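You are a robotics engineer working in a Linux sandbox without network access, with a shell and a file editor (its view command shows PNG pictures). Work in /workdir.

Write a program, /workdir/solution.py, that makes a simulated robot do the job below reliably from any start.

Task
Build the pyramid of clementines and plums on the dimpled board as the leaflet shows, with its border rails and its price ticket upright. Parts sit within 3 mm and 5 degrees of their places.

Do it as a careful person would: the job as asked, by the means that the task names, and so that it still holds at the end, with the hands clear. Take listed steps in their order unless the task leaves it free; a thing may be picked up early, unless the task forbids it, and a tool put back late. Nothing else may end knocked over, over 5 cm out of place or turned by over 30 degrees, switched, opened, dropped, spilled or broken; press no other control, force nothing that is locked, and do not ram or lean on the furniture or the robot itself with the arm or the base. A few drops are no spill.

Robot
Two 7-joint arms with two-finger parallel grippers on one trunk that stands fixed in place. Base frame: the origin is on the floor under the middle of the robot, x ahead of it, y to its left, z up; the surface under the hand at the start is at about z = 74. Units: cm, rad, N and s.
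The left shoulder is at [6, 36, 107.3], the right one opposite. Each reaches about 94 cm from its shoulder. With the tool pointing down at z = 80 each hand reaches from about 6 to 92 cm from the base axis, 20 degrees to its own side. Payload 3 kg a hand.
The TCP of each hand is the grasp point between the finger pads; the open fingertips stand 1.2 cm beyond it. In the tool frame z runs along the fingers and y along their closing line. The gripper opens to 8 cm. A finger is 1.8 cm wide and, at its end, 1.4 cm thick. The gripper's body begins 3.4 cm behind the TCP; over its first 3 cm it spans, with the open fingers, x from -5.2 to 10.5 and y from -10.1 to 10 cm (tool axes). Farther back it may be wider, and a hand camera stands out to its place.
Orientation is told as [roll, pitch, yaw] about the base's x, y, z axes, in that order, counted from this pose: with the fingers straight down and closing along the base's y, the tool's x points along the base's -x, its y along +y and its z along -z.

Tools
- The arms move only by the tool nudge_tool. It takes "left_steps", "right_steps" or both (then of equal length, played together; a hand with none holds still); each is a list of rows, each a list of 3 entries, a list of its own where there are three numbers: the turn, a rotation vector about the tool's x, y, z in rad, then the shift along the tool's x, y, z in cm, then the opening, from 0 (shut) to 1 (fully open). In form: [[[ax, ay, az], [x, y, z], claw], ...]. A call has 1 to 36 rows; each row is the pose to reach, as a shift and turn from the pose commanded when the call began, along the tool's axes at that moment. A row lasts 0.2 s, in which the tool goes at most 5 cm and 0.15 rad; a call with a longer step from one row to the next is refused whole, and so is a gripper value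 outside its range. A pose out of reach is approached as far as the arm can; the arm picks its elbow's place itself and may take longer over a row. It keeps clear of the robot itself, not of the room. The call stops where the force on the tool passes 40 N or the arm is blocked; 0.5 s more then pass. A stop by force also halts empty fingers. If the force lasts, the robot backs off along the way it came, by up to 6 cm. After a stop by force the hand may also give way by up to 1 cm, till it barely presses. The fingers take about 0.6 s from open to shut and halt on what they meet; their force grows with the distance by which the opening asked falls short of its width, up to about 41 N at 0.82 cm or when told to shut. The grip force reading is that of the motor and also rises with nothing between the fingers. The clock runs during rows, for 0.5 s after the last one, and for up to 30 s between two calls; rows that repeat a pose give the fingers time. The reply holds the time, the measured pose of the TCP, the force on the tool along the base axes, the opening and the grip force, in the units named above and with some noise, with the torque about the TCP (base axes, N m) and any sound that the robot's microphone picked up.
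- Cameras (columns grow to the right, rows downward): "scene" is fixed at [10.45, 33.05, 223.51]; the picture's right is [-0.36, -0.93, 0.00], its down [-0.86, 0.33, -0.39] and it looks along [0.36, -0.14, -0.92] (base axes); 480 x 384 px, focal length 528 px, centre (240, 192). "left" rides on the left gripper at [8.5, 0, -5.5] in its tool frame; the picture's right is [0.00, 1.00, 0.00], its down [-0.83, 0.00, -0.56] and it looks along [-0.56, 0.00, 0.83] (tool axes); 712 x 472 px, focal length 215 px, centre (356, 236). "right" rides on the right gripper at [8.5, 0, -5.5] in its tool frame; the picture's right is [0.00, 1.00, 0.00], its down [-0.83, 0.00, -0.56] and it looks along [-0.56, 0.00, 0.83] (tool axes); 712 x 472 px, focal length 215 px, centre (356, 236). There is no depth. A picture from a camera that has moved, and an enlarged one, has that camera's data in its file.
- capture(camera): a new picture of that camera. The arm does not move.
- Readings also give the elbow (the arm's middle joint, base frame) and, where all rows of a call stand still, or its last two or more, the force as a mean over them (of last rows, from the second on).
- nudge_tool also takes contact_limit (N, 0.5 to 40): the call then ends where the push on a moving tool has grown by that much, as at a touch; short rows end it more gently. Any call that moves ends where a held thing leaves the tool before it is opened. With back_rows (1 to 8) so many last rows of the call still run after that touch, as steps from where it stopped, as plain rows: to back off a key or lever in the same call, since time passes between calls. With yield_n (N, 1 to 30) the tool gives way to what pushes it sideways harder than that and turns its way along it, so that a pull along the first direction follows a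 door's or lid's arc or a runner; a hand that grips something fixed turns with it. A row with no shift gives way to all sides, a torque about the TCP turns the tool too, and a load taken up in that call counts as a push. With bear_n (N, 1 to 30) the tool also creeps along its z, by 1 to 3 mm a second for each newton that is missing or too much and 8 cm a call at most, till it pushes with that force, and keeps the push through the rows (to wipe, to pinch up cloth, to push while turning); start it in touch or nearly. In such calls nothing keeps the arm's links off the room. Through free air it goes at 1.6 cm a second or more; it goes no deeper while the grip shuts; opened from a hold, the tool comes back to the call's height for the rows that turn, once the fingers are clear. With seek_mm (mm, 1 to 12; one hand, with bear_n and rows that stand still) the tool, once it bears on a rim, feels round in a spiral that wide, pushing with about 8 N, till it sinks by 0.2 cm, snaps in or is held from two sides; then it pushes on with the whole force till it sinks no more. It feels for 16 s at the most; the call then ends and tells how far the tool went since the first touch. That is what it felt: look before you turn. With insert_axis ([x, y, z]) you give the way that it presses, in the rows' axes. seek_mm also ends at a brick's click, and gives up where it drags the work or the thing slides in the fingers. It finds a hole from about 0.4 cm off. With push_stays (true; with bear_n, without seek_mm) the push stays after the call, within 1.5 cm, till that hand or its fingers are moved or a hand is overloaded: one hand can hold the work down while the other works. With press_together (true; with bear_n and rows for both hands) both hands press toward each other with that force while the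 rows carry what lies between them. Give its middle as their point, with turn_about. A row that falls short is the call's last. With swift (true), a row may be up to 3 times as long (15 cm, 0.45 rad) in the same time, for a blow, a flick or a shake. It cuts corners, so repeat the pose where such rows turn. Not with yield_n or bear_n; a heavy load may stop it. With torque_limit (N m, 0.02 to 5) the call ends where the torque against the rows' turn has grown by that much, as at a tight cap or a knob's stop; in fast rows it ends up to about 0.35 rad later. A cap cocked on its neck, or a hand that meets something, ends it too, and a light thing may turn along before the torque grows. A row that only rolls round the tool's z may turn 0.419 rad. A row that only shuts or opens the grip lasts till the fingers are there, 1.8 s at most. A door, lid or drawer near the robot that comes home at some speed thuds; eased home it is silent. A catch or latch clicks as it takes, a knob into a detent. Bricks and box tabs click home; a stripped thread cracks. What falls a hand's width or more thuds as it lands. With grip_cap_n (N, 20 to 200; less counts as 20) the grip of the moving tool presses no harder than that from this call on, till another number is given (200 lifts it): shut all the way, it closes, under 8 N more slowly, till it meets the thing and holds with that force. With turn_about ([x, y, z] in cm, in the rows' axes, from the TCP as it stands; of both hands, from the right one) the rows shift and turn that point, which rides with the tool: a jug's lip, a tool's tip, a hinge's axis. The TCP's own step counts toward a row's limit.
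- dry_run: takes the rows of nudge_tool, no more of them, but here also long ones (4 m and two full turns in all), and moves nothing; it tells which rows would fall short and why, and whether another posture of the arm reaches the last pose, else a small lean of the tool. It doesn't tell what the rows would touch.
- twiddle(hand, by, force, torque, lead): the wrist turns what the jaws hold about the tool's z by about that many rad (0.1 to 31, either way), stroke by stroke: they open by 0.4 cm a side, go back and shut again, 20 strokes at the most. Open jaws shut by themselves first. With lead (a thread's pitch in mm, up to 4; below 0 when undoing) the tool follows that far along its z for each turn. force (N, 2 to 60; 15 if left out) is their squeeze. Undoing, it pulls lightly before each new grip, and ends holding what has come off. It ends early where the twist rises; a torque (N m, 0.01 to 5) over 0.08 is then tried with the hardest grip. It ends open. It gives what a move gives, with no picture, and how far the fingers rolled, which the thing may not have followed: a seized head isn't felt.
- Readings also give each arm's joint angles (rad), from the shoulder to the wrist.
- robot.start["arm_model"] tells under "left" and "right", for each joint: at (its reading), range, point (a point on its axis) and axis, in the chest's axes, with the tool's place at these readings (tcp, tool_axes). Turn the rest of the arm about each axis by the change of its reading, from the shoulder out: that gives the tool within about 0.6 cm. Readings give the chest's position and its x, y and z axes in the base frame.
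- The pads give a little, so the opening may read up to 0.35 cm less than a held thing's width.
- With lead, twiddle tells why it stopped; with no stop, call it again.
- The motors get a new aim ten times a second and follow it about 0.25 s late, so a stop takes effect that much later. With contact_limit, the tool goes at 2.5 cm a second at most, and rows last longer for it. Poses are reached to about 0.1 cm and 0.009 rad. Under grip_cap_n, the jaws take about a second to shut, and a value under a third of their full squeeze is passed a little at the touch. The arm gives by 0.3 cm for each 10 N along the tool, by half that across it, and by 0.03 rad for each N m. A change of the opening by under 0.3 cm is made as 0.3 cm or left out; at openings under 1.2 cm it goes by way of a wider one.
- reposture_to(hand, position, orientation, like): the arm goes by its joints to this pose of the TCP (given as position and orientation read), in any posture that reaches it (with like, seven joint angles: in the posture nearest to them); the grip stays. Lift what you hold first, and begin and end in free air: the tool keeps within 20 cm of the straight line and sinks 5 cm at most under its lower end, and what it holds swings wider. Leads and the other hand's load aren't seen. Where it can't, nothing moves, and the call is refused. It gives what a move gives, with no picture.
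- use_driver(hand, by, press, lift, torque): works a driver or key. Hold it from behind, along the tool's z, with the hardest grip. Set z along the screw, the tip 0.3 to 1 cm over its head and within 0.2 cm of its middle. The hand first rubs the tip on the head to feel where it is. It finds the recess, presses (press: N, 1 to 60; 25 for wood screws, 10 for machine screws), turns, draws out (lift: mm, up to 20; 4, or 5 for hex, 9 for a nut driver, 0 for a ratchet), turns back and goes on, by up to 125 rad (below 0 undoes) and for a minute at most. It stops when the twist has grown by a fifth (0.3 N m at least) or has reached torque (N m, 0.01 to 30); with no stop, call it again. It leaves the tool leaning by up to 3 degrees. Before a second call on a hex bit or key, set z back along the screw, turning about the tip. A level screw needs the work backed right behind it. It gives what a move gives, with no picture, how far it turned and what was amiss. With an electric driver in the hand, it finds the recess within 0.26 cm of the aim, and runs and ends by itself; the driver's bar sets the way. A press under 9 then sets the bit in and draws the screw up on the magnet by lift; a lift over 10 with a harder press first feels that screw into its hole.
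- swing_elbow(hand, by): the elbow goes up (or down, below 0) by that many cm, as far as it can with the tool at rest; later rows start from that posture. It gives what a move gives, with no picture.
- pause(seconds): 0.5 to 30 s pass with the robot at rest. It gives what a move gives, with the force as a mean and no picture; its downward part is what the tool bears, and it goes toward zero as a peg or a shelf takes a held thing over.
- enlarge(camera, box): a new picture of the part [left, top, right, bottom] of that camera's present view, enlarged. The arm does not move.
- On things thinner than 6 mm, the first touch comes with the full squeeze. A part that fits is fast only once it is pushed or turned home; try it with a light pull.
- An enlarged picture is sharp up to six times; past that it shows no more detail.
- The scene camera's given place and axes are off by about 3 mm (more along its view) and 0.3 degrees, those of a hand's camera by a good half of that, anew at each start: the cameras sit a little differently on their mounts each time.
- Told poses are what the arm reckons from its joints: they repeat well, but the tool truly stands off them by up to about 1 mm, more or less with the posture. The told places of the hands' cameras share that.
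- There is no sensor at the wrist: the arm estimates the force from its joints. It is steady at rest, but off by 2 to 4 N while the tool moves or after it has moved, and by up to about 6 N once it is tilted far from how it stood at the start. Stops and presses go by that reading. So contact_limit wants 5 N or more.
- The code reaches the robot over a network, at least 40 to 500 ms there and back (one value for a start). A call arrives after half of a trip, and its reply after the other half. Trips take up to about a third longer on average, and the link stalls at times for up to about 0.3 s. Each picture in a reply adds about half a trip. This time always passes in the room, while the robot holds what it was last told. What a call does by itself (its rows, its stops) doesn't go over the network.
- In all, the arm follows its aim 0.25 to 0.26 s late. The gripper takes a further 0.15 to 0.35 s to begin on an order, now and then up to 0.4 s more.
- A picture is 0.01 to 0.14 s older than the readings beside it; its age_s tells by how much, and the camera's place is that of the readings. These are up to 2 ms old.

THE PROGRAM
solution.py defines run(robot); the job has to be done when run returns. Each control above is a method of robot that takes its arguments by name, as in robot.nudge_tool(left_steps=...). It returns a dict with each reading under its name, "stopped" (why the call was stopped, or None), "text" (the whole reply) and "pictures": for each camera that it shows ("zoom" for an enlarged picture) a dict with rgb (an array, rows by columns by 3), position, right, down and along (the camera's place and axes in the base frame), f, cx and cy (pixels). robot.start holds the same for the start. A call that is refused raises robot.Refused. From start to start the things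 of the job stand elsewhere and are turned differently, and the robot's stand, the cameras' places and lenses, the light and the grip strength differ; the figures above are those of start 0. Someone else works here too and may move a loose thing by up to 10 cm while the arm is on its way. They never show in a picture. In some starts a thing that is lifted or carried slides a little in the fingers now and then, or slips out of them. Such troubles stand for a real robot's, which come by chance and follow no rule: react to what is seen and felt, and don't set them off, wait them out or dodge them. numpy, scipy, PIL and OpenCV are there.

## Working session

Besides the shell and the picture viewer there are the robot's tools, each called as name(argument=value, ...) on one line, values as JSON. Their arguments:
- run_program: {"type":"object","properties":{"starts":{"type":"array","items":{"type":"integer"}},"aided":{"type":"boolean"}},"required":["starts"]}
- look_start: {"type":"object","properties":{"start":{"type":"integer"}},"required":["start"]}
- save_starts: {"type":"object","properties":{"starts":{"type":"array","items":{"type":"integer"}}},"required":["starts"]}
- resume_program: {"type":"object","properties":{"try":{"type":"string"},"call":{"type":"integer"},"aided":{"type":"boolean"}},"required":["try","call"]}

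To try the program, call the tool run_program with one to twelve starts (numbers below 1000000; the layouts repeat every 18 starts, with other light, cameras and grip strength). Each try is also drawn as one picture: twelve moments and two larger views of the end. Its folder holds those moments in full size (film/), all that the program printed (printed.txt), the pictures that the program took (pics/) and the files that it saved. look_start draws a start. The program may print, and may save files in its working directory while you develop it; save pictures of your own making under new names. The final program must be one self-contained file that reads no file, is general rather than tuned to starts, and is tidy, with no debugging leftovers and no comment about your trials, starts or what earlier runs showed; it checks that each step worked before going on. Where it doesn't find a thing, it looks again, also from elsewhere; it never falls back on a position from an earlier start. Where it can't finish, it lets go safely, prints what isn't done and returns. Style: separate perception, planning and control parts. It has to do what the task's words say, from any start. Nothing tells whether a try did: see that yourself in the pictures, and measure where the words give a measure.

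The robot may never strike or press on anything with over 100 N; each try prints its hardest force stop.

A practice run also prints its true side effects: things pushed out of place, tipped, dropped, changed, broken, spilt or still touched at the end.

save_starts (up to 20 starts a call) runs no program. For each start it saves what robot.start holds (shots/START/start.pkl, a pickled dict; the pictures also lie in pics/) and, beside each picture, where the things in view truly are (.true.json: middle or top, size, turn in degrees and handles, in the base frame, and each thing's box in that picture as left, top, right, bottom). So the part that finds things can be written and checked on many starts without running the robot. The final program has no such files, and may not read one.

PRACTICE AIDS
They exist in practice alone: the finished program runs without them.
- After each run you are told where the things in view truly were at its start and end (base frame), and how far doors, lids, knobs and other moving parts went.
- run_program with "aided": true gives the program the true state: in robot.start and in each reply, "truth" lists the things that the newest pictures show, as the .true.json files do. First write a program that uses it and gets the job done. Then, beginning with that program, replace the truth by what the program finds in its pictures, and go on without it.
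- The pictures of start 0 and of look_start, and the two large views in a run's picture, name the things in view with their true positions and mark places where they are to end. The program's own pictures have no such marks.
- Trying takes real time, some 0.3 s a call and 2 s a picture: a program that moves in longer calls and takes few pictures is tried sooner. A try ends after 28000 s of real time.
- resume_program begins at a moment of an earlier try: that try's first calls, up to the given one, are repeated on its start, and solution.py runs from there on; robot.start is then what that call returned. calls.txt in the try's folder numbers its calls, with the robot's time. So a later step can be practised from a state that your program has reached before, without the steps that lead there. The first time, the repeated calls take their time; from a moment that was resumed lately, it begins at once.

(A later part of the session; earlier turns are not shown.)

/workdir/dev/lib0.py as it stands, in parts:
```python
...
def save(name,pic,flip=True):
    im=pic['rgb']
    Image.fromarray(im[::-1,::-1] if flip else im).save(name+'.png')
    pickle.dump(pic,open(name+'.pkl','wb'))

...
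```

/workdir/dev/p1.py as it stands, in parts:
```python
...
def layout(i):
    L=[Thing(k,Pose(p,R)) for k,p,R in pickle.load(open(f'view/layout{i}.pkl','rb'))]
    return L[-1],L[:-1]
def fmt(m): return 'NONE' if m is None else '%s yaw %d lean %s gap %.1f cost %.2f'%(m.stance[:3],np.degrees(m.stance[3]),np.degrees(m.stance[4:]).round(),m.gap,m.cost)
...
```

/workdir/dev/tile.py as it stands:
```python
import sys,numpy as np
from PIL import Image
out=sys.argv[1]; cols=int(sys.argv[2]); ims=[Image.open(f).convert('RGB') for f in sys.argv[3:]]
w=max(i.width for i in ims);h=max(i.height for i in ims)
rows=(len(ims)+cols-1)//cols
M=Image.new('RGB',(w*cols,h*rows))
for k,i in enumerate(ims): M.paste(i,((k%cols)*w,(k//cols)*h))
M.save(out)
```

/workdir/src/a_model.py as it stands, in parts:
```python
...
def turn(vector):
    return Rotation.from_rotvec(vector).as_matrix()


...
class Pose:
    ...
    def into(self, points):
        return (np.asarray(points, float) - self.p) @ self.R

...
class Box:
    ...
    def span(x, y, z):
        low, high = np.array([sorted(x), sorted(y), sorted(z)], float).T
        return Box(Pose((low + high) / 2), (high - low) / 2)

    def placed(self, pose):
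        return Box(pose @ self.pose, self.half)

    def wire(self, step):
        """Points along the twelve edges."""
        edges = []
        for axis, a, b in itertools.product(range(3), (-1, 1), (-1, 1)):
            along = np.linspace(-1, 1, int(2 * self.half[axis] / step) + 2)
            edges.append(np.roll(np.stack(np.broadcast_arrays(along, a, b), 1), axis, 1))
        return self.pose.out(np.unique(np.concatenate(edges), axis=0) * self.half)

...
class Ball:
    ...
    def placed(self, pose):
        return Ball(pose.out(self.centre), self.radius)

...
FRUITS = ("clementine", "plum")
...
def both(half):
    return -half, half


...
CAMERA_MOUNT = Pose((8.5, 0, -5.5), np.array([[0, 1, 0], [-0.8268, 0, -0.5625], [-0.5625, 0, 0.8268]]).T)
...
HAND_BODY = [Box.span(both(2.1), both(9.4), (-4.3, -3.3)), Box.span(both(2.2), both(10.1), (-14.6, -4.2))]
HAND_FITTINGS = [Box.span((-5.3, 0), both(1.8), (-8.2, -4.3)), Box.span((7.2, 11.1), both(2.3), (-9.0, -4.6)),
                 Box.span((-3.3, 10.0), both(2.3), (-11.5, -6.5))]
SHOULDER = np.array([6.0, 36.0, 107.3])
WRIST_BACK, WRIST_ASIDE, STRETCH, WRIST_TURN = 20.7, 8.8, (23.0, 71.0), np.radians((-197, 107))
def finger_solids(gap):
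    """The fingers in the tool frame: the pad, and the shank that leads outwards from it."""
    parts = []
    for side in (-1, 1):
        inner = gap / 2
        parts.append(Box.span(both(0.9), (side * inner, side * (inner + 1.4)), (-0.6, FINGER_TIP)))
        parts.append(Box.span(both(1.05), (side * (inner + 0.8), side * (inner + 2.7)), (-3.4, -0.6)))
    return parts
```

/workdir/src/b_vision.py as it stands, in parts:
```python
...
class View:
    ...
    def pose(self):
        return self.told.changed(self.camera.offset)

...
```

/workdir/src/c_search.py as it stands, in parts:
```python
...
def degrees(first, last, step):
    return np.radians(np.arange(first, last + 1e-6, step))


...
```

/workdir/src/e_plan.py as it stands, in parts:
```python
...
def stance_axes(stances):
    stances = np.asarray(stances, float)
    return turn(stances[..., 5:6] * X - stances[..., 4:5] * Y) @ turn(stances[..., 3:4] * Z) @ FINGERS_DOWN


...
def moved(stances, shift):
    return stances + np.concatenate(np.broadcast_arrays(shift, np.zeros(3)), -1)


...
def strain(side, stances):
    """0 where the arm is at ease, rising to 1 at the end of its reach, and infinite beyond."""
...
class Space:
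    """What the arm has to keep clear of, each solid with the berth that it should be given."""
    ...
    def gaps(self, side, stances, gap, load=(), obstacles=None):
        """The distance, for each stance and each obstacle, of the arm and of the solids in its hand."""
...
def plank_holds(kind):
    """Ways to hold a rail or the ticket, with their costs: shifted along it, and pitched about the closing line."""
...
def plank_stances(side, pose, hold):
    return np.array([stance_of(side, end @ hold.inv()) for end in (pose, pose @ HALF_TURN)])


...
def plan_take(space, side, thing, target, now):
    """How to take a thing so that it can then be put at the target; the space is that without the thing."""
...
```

```bash
cd /workdir && cat > dev/p2.py <<'EOF'
import sys; sys.path.insert(0,'dev')
from p1 import *
np.set_printoptions(precision=2)
for i in (0,5):
    table,O=layout(i)
    for th in O[2:]:
        if th.kind=='holder': continue
        side=1 if th.pose.p[1]>O[1].pose.p[1]+10 else -1
        sp=Space(table,[o for o in O if o is not th])
        now=np.array([38,30*side,105,0,0,0.])
        if th.kind in FRUITS:
            m=plan_take(sp,side,th,None,now); print(i,th.kind,th.pose.p,fmt(m))
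        elif th.kind in RAILS:
            st=plank_stances(side,th.pose,plank_holds(th.kind)[0][0])
            g=sp.gaps(side,st,2.7); print(i,th.kind,th.pose.p,round(np.degrees(th.pose.yaw)),strain(side,st),g.min(1),g.argmin(1))
EOF
python3 dev/p2.py
```

```text
0 clementine [63.61 25.73 77.15] [63.61 25.73 77.65] yaw -45 lean [0. 0.] gap 7.0 cost 0.24
0 clementine [89.19 33.07 76.48] NONE
0 clementine [48.36 27.63 76.45] [48.36 27.63 76.95] yaw 0 lean [0. 0.] gap 7.0 cost 0.00
0 clementine [63.58 32.55 77.15] [63.58 32.55 77.65] yaw 45 lean [0. 0.] gap 7.0 cost 0.24
0 clementine [63.65 46.1  77.08] [63.65 46.1  77.58] yaw 0 lean [0. 0.] gap 7.0 cost 0.00
0 clementine [48.16 39.98 76.33] [48.16 39.98 76.83] yaw 29 lean [0. 0.] gap 7.0 cost 0.21
0 clementine [56.87 46.18 77.06] [56.87 46.18 77.56] yaw 45 lean [0. 0.] gap 7.0 cost 0.24
0 clementine [71.71 56.67 76.37] [71.71 56.67 76.87] yaw -45 lean [0. 0.] gap 7.0 cost 0.24
0 clementine [56.86 39.39 77.19] [56.86 39.39 77.69] yaw 45 lean [0. 0.] gap 7.0 cost 0.24
0 clementine [48.85 47.99 76.34] [48.85 47.99 76.84] yaw 29 lean [0. 0.] gap 7.0 cost 0.21
0 plum [ 74.26 -28.69  76.88] [ 74.26 -28.69  77.38] yaw 45 lean [0. 0.] gap 7.0 cost 0.24
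0 plum [ 73.7  -21.95  77.16] [ 73.7  -21.95  77.66] yaw 45 lean [0. 0.] gap 7.0 cost 0.24
0 plum [ 86.   -21.26  76.34] [ 85.82 -21.44  76.77] yaw 59 lean [23. 23.] gap 7.0 cost 4.21
0 plum [ 84.79 -41.41  76.37] [ 84.72 -41.41  76.86] yaw 0 lean [8. 0.] gap 7.0 cost 0.45
0 green rail [ 57.93 -22.14  74.  ] 92 [0.   0.65] [0.25 0.25] [33 33]
0 green rail [ 51.68 -25.62  74.  ] 96 [0.   0.25] [1.2  1.14] [ 0 28]
0 white rail [ 66.41 -21.75  74.  ] 91 [0.   0.66] [0.09 0.09] [25 25]
0 white rail [ 62.22 -21.39  74.  ] 91 [0.   0.68] [0.25 0.25] [33 33]
5 clementine [93.03 32.99 76.55] NONE
5 clementine [62.63 21.41 77.09] [62.63 21.41 77.59] yaw 0 lean [0. 0.] gap 7.0 cost 0.00
5 clementine [76.82 34.34 77.  ] [76.82 34.34 77.5 ] yaw 0 lean [0. 0.] gap 7.0 cost 0.00
5 clementine [83.62 43.89 76.41] [83.55 43.89 76.9 ] yaw 0 lean [8. 0.] gap 7.0 cost 0.45
5 clementine [70.71 45.68 76.35] [70.71 45.68 76.85] yaw 0 lean [0. 0.] gap 7.0 cost 0.00
5 clementine [69.29 21.09 77.19] [69.29 21.09 77.69] yaw 45 lean [0. 0.] gap 7.0 cost 0.24
5 clementine [60.56 48.78 76.42] [60.56 48.78 76.92] yaw 59 lean [0. 0.] gap 7.0 cost 0.28
5 clementine [54.03 17.   76.47] [54.03 17.   76.97] yaw 0 lean [0. 0.] gap 7.0 cost 0.00
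5 clementine [69.65 27.89 77.07] [69.65 27.89 77.57] yaw -45 lean [0. 0.] gap 7.0 cost 0.24
5 clementine [54.46 33.69 76.42] [54.46 33.69 76.92] yaw 0 lean [0. 0.] gap 7.0 cost 0.00
5 plum [ 91.62 -49.82  76.39] [ 91.36 -49.82  76.82] yaw 0 lean [32.  0.] gap 7.0 cost 2.83
5 plum [ 91.73 -31.63  76.18] NONE
5 plum [ 79.04 -25.41  77.08] [ 79.04 -25.41  77.58] yaw 0 lean [0. 0.] gap 7.0 cost 0.00
5 plum [ 67.24 -54.78  76.25] [ 67.24 -54.78  76.75] yaw -45 lean [0. 0.] gap 7.0 cost 0.24
5 green rail [ 67.83 -32.78  74.  ] 96 [0. 0.] [0.25 0.25] [31 31]
5 green rail [ 54.64 -33.53  74.  ] 94 [0. 0.] [1.2 1.2] [0 0]
5 white rail [ 72.34 -32.89  74.  ] 90 [0.   0.08] [0.25 0.25] [28 28]
5 white rail [ 53.28 -10.01  74.  ] 88 [ 0. inf] [-0.18 -0.14] [9 9]
```

```bash
cd /workdir && ls runs/003_start0 runs/004_start0 runs/005_start0 runs/006_start17 runs/007_start6 | grep -v pkl | tr '\n' ' '
```

```text
runs/003_start0: board.png calls.txt film film.png leaf.png leaf2.png leafz.png pics printed.txt solution.py  runs/004_start0: b0.png b0_full.png b1.png b1_full.png calls.txt film film.png p0.png p1.png p2.png p3.png p4.png p5.png p6.png p7.png pics printed.txt r0.png r0_full.png r1.png r1_full.png solution.py t0.png t0_full.png t1.png t1_full.png  runs/005_start0: calls.txt film film.png h0.png h0_full.png h0b.png h0b_full.png h1.png h1_full.png h2.png h2_full.png h2b.png h2b_full.png pics printed.txt side.png side_full.png solution.py  runs/006_start17: back.png back2.png back2_full.png back_full.png calls.txt film film.png h0.png h0_full.png h2.png h2_full.png pics printed.txt side.png side2.png side2_full.png side_full.png solution.py  runs/007_start6: calls.txt film film.png pics printed.txt push0.png push0_full.png push1.png push1_full.png ref.png ref_full.png solution.py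 
```

```bash
cd /workdir && python3 dev/tile.py view/a.png 2 runs/005_start0/h0.png runs/005_start0/h2.png runs/005_start0/h1.png runs/005_start0/h2b.png runs/004_start0/t0.png runs/004_start0/b1.png; python3 -c "
from PIL import Image
im=Image.open('/workdir/view/a.png'); print(im.size); im.resize((1400,int(1400*im.size[1]/im.size[0]))).save('/workdir/view/a.png')"
```

```text
(1424, 1416)
```

View /workdir/view/a.png

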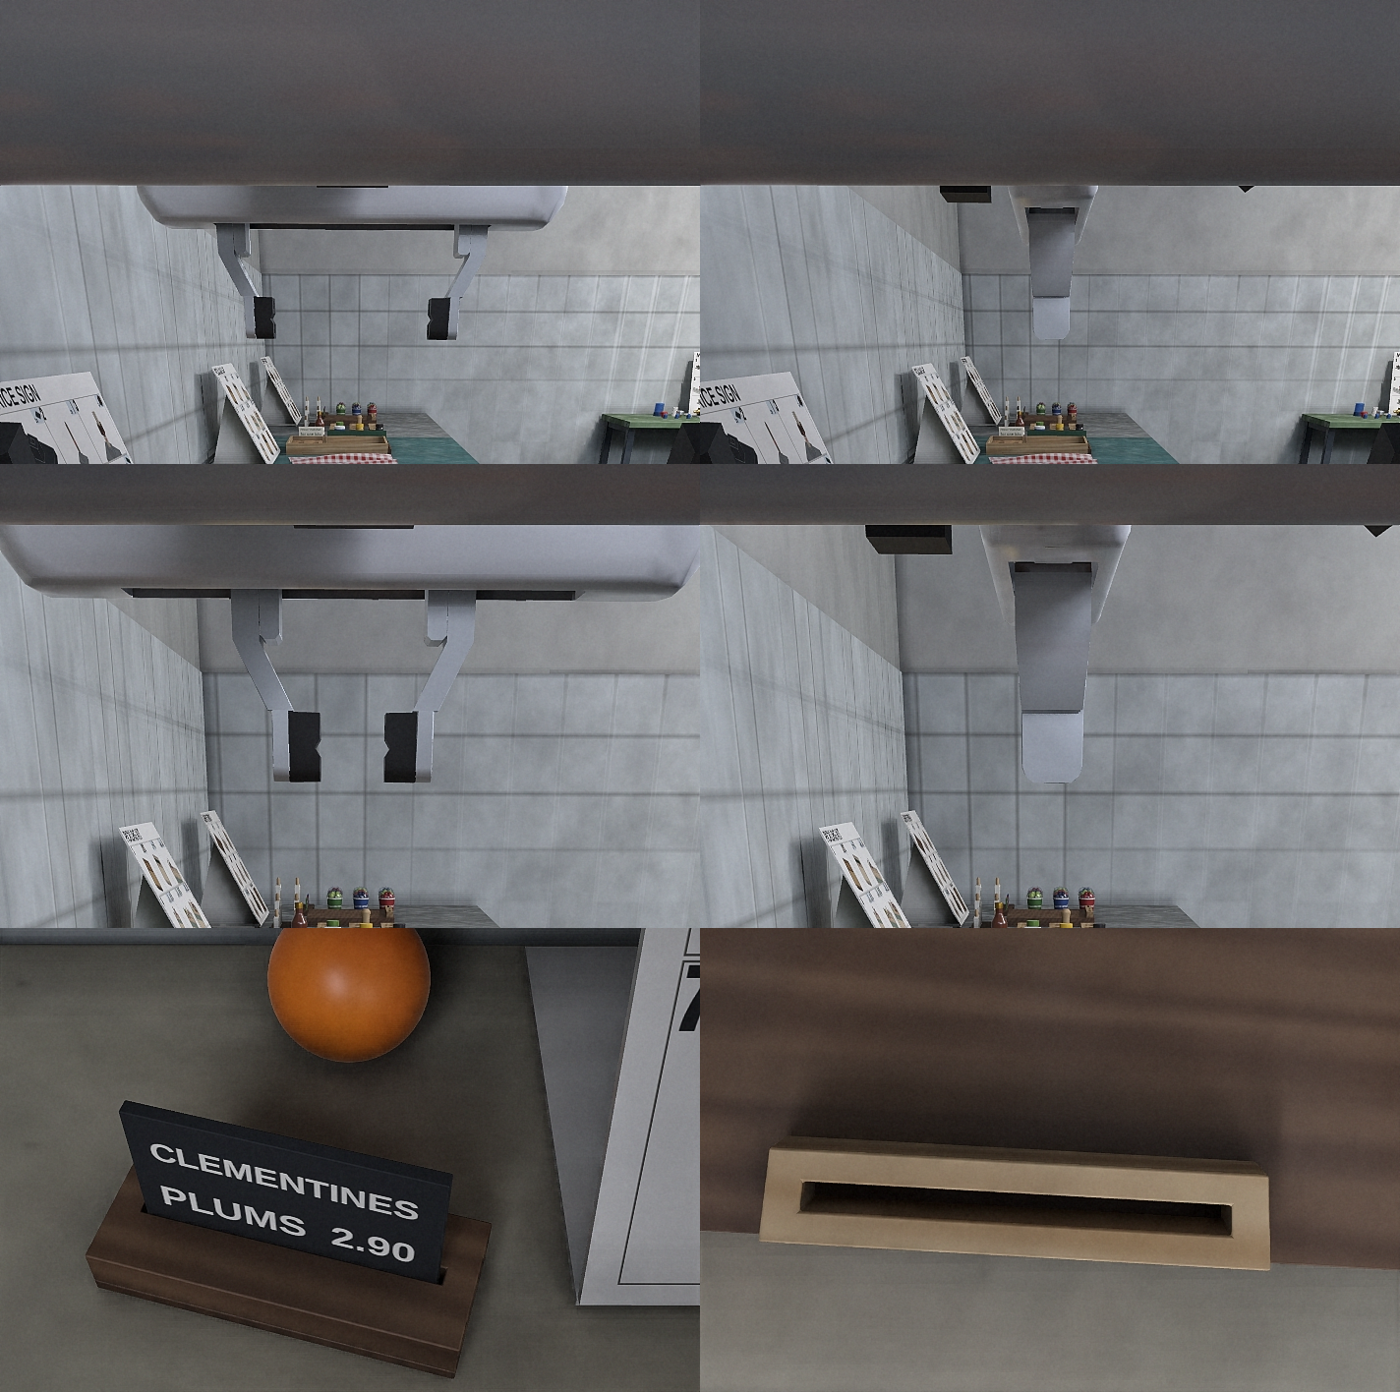

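```bash
cd /workdir && python3 dev/tile.py view/a.png 2 runs/005_start0/side.png runs/006_start17/side.png runs/006_start17/side2.png runs/006_start17/back.png runs/006_start17/h0.png runs/006_start17/h2.png; grep -rh -o '"name": "black price ticket"[^}]*' shots | head -5
```

```text
(no output)
```

View /workdir/view/a.png

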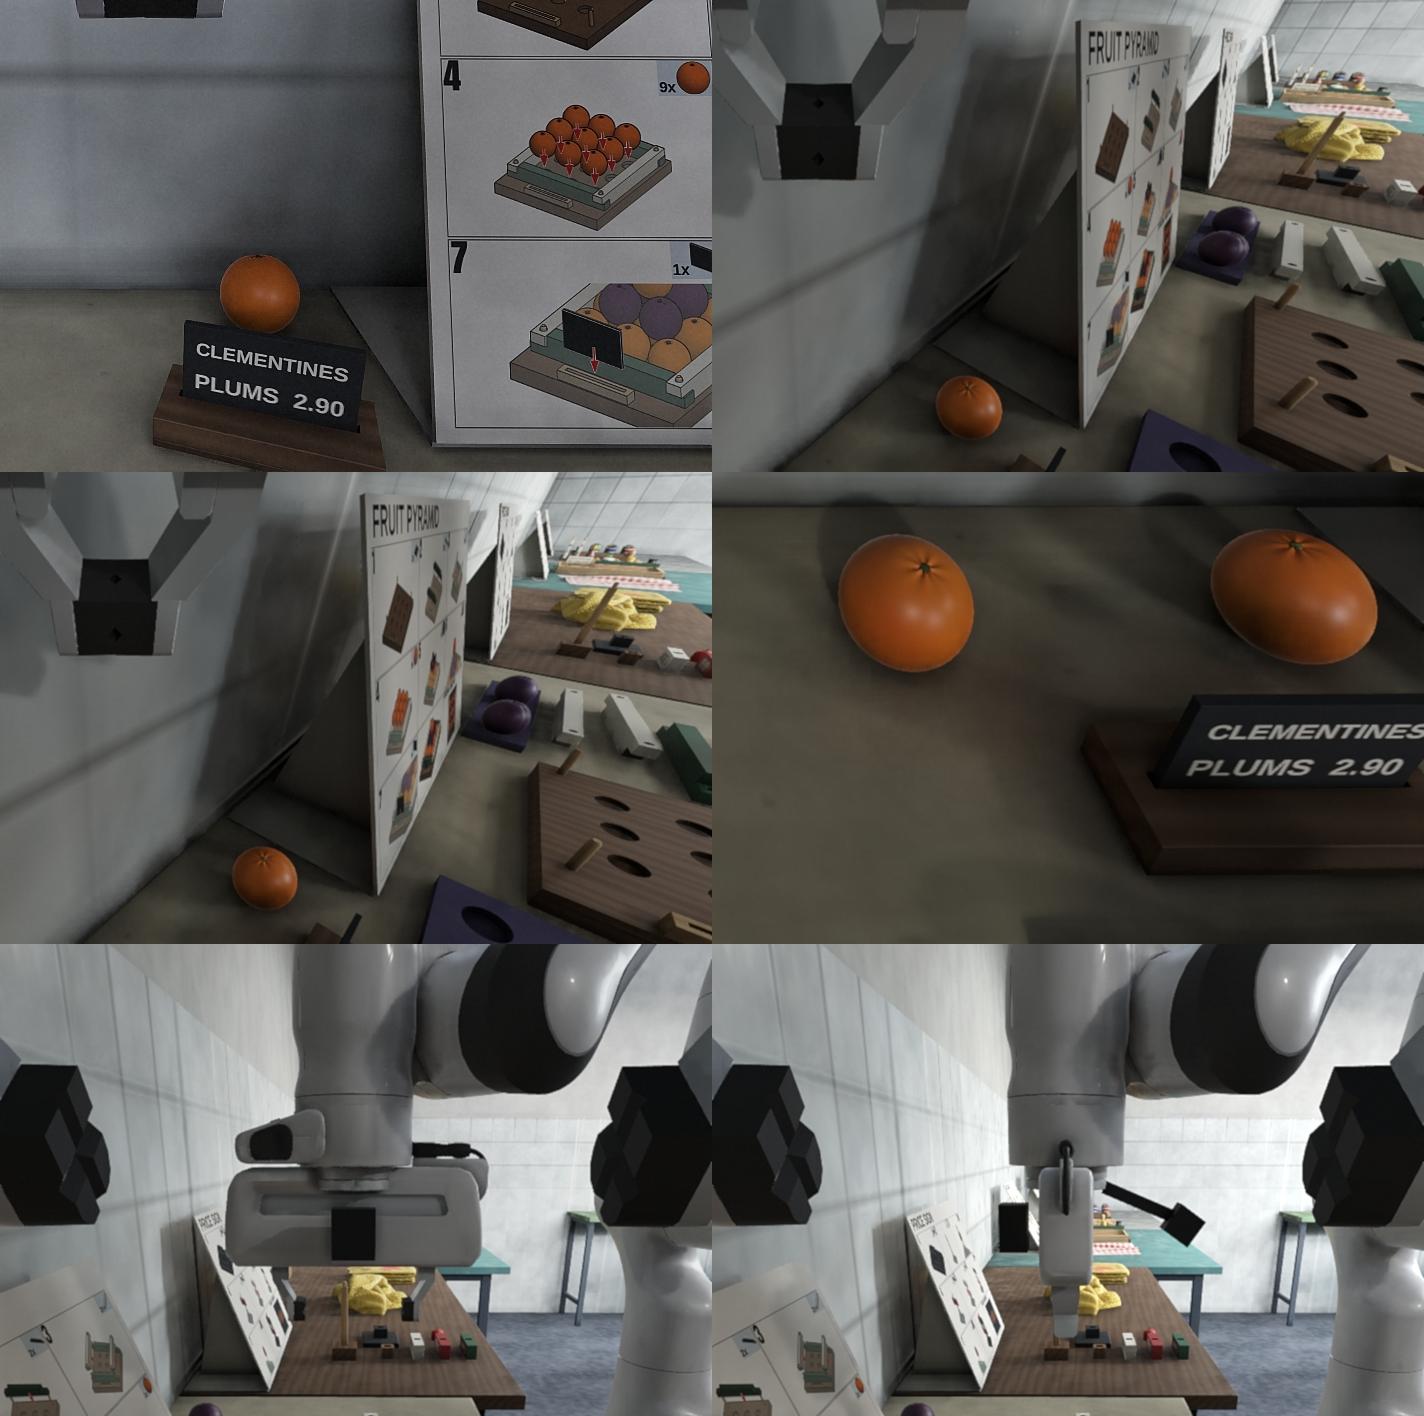

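```bash
cd /workdir && python3 - <<'EOF'
s=open('src/a_model.py').read()
a=s.index('HAND_FITTINGS ='); b=s.index('SHOULDER =')
s=s[:a]+'''HAND_FITTINGS = [Box.span((-5.3, 0), both(1.8), (-8.2, -4.3)), Box.span((0, 8.0), both(0.7), (-10.5, -6.6)),
                 Box.span(both(1.7), both(1.3), (-2.5, 0.05)).placed(CAMERA_MOUNT)]
'''+s[b:]
s=s.replace('''        parts.append(Box.span(both(1.05), (side * (inner + 0.8), side * (inner + 2.7)), (-3.4, -0.6)))''','''        knee = Pose((0, side * (inner + 1.4), 0.2), turn(X * side * 0.42))
        parts.append(Box.span(both(1.05), (0, -side * 1.1), (-3.7, 0)).placed(knee))''')
open('src/a_model.py','w').write(s)
EOF
cat > dev/p3.py <<'EOF'
import sys; sys.path.insert(0,'dev')
from p1 import *
np.set_printoptions(precision=2)
print([b.wire(99)[:, 1:].round(2).tolist()[:4] for b in finger_solids(0)[2:]])
rng=np.random.default_rng(0)
for i in range(9):
    table,O=layout(i)
    for th in O[2:]:
        if th.kind not in FRUITS or th.pose.p[0]<O[0].pose.p[0]+2: continue
        side=1 if th.pose.p[1]>O[1].pose.p[1]+10 else -1
        th.pose.p[2]=76.44
        now=np.array([38,30*side,105,0,0,0.])
        m=plan_take(Space(table,[o for o in O if o is not th]),side,th,None,now)
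        print(i,th.kind[:4],'rel foot/edge',(O[0].pose.into(th.pose.p)[:2]*[1,side]-[0,21.05]),'|',fmt(m)[20:])
        if m and m.cost<2.5: continue
        for drop in ((),('ticket',),FRUITS):
            things=[o for o in O if o is not th and o.kind not in drop]
            sp=Space(table,things); names=['table','wall']+['side']*4+[o.kind for o in things for s in o.solids]
            mu=np.array([0,0,0,0.,0.5]); sd=np.array([1.2,.4,.4,.2,.2]); best=None
            for it in range(7):
                q=mu+sd*rng.standard_normal((1200 if it==0 else 250,5)); q[:,3]=q[:,3].clip(-.3,.3); q[:,4]=q[:,4].clip(0,.75)
                st=np.column_stack([np.tile(th.pose.p,(len(q),1)),q[:,:3]]); st=moved(st,-np.einsum('nij,nj->ni',stance_axes(st),np.column_stack([q[:,3],0*q[:,3],q[:,4]])))
                ok=np.isfinite(strain(side,st)); q=q[ok]; st=st[ok]
                g=sp.gaps(side,st,5.9); k=np.argmax(g.min(1))
                if best is None or g[k].min()>best[0]: best=g[k].min(),q[k],[(names[j],round(g[k][j],1)) for j in np.argsort(g[k])[:4]]
                mu=best[1]; sd=sd*(.3 if it==0 else .65)
            print('      without',drop,round(best[0],2),np.degrees(best[1][:3]).round(),best[1][3:],[(a,float(b)) for a,b in best[2]])
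EOF
python3 dev/p3.py
```

```text
[[[0.0, -0.6], [0.0, 1.25], [1.4, -0.6], [1.4, 1.25]], [[1.9, -3.63], [0.4, -0.25], [2.91, -3.18], [1.4, 0.2]]]
0 clem rel foot/edge [10.03  5.89] | 
      without () -0.08 [ 3. 27. -2.] [0.27 0.2 ] [('ticket', -0.1), ('leaflet', -0.1), ('table', 1.0), ('holder', 1.1)]
      without ('ticket',) 0.52 [ 24.  13. -13.] [-0.19  0.7 ] [('table', 0.5), ('wall', 0.5), ('leaflet', 0.5), ('holder', 2.4)]
      without ('clementine', 'plum') 0.51 [ 24.  12. -11.] [-0.29  0.55] [('wall', 0.5), ('leaflet', 0.5), ('table', 0.5), ('ticket', 0.5)]
0 plum rel foot/edge [6.75 6.32] | 6] yaw 59 lean [23. 23.] gap 7.0 cost 3.79
      without () 0.93 [56. 23. 25.] [0.06 0.46] [('table', 0.9), ('plum', 0.9), ('plum', 1.0), ('wall', 1.0)]
      without ('ticket',) 1.04 [57. 23. 20.] [0.25 0.74] [('wall', 1.0), ('table', 1.0), ('plum', 1.1), ('plum', 1.1)]
      without ('clementine', 'plum') 1.54 [45. 24. 24.] [0.19 0.64] [('table', 1.5), ('leaflet', 1.6), ('wall', 1.8), ('side', 4.0)]
0 plum rel foot/edge [ 5.51 26.48] | 4] yaw 0 lean [8. 0.] gap 7.0 cost 0.45
1 clem rel foot/edge [ 7.41 17.01] | yaw 45 lean [17. 17.] gap 7.0 cost 1.22
1 plum rel foot/edge [10.06 15.82] | 6] yaw 0 lean [32.  0.] gap 7.0 cost 1.35
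1 plum rel foot/edge [ 8.57 29.01] | 2] yaw 0 lean [16.  0.] gap 7.0 cost 0.74
2 clem rel foot/edge [10.02 15.95] | yaw 0 lean [16.  0.] gap 7.0 cost 1.00
2 clem rel foot/edge [ 4.82 28.41] | yaw 29 lean [0. 0.] gap 7.0 cost 0.22
2 plum rel foot/edge [ 4.55 15.42] | 4] yaw 0 lean [0. 0.] gap 7.0 cost 0.00
2 plum rel foot/edge [4.87 6.25] | 2] yaw 45 lean [11. 11.] gap 7.0 cost 0.81
3 clem rel foot/edge [ 7.84 14.22] | yaw -29 lean [15. -6.] gap 7.0 cost 0.84
3 plum rel foot/edge [ 6.2  23.03] | 4] yaw -29 lean [ 7. -3.] gap 7.0 cost 0.49
3 plum rel foot/edge [ 5.32 15.39] | 4] yaw -29 lean [ 7. -3.] gap 7.0 cost 0.49
4 clem rel foot/edge [ 2.69 29.39] | yaw 45 lean [6. 6.] gap 7.0 cost 0.52
4 clem rel foot/edge [ 9.34 10.1 ] | yaw -14 lean [22. -9.] gap 7.0 cost 1.89
4 plum rel foot/edge [8.41 6.24] | 
      without () 0.78 [51. 32. 22.] [0.2 0.7] [('table', 0.8), ('leaflet', 0.8), ('wall', 0.8), ('plum', 1.3)]
      without ('ticket',) 0.6 [49. 30. 22.] [-0.11  0.4 ] [('wall', 0.6), ('table', 0.6), ('leaflet', 0.6), ('plum', 0.8)]
      without ('clementine', 'plum') 0.68 [-31.  10.   9.] [-0.22  0.55] [('leaflet', 0.7), ('table', 0.7), ('wall', 0.8), ('side', 4.0)]
4 plum rel foot/edge [ 7.66 14.15] | 2] yaw 29 lean [15.  6.] gap 7.0 cost 0.81
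5 clem rel foot/edge [ 8.67 16.07] | yaw -195 lean [32.  0.] gap 7.0 cost 4.19
      without () 1.2 [-18.  32. -15.] [0.29 0.56] [('ticket', 1.2), ('clementine', 1.2), ('table', 1.2), ('holder', 1.6)]
      without ('ticket',) 1.34 [-20.  32. -12.] [0.3  0.34] [('table', 1.3), ('clementine', 1.4), ('holder', 1.8), ('clementine', 2.8)]
      without ('clementine', 'plum') 1.33 [-16.  30. -10.] [0.07 0.59] [('table', 1.3), ('holder', 1.4), ('ticket', 1.4), ('wall', 3.9)]
5 plum rel foot/edge [ 7.28 24.63] | 6] yaw 0 lean [32.  0.] gap 7.0 cost 2.03
5 plum rel foot/edge [7.38 6.45] | 
      without () 1.29 [44. 25. 24.] [-0.24  0.68] [('plum', 1.3), ('table', 1.3), ('leaflet', 1.5), ('wall', 1.5)]
      without ('ticket',) 1.28 [43. 26. 25.] [0.14 0.65] [('table', 1.3), ('plum', 1.3), ('leaflet', 1.3), ('wall', 1.4)]
      without ('clementine', 'plum') 1.39 [44. 25. 24.] [-0.16  0.7 ] [('table', 1.4), ('leaflet', 1.5), ('wall', 1.5), ('side', 4.0)]
6 clem rel foot/edge [ 6.21 17.58] | yaw 0 lean [0. 0.] gap 7.0 cost 0.00
6 clem rel foot/edge [6.53 6.4 ] | yaw 29 lean [ -0. -16.] gap 7.0 cost 3.51
      without () 1.18 [24. -3. -2.] [0.21 0.17] [('wall', 1.2), ('leaflet', 1.2), ('table', 1.2), ('clementine', 1.2)]
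      without ('ticket',) 1.47 [-44.  21. -20.] [-0.06  0.67] [('table', 1.5), ('leaflet', 1.5), ('holder', 1.5), ('wall', 1.6)]
      without ('clementine', 'plum') 1.31 [23. -4. -9.] [-0.09  0.7 ] [('wall', 1.3), ('table', 1.3), ('leaflet', 1.3), ('holder', 1.5)]
6 plum rel foot/edge [5.24 5.31] | 2] yaw 45 lean [ 6. 15.] gap 7.0 cost 1.91
7 clem rel foot/edge [9.94 8.74] | yaw 14 lean [ 11. -11.] gap 7.0 cost 3.77
      without () 0.86 [20. 11. -5.] [-0.21  0.51] [('leaflet', 0.9), ('wall', 0.9), ('table', 0.9), ('clementine', 1.6)]
      without ('ticket',) 0.95 [-18.  16. -13.] [0.19 0.69] [('clementine', 1.0), ('leaflet', 1.0), ('wall', 1.0), ('table', 1.1)]
      without ('clementine', 'plum') 0.92 [  1.   8. -11.] [-0.26  0.75] [('table', 0.9), ('leaflet', 0.9), ('wall', 0.9), ('ticket', 1.5)]
7 clem rel foot/edge [ 8.69 21.57] | yaw 0 lean [8. 0.] gap 7.0 cost 0.45
7 plum rel foot/edge [8.13 8.84] |  ] yaw 29 lean [17. 17.] gap 7.0 cost 3.09
      without () 1.59 [-21.   1.  -1.] [-0.05  0.58] [('leaflet', 1.6), ('wall', 1.6), ('plum', 1.6), ('table', 1.7)]
      without ('ticket',) 1.51 [-20.   2.  -0.] [0.13 0.65] [('leaflet', 1.5), ('wall', 1.5), ('plum', 1.6), ('table', 1.8)]
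      without ('clementine', 'plum') 1.53 [-21.   2.   4.] [0.13 0.75] [('wall', 1.5), ('table', 1.6), ('leaflet', 1.6), ('side', 4.0)]
7 plum rel foot/edge [ 7.41 19.44] | 4] yaw 0 lean [0. 0.] gap 7.0 cost 0.00
8 clem rel foot/edge [ 8.16 12.19] | yaw 0 lean [8. 0.] gap 7.0 cost 0.45
8 plum rel foot/edge [ 4.99 25.23] | 4] yaw 0 lean [0. 0.] gap 7.0 cost 0.00
8 plum rel foot/edge [4.54 6.72] | 4] yaw 45 lean [6. 6.] gap 7.0 cost 0.53
```

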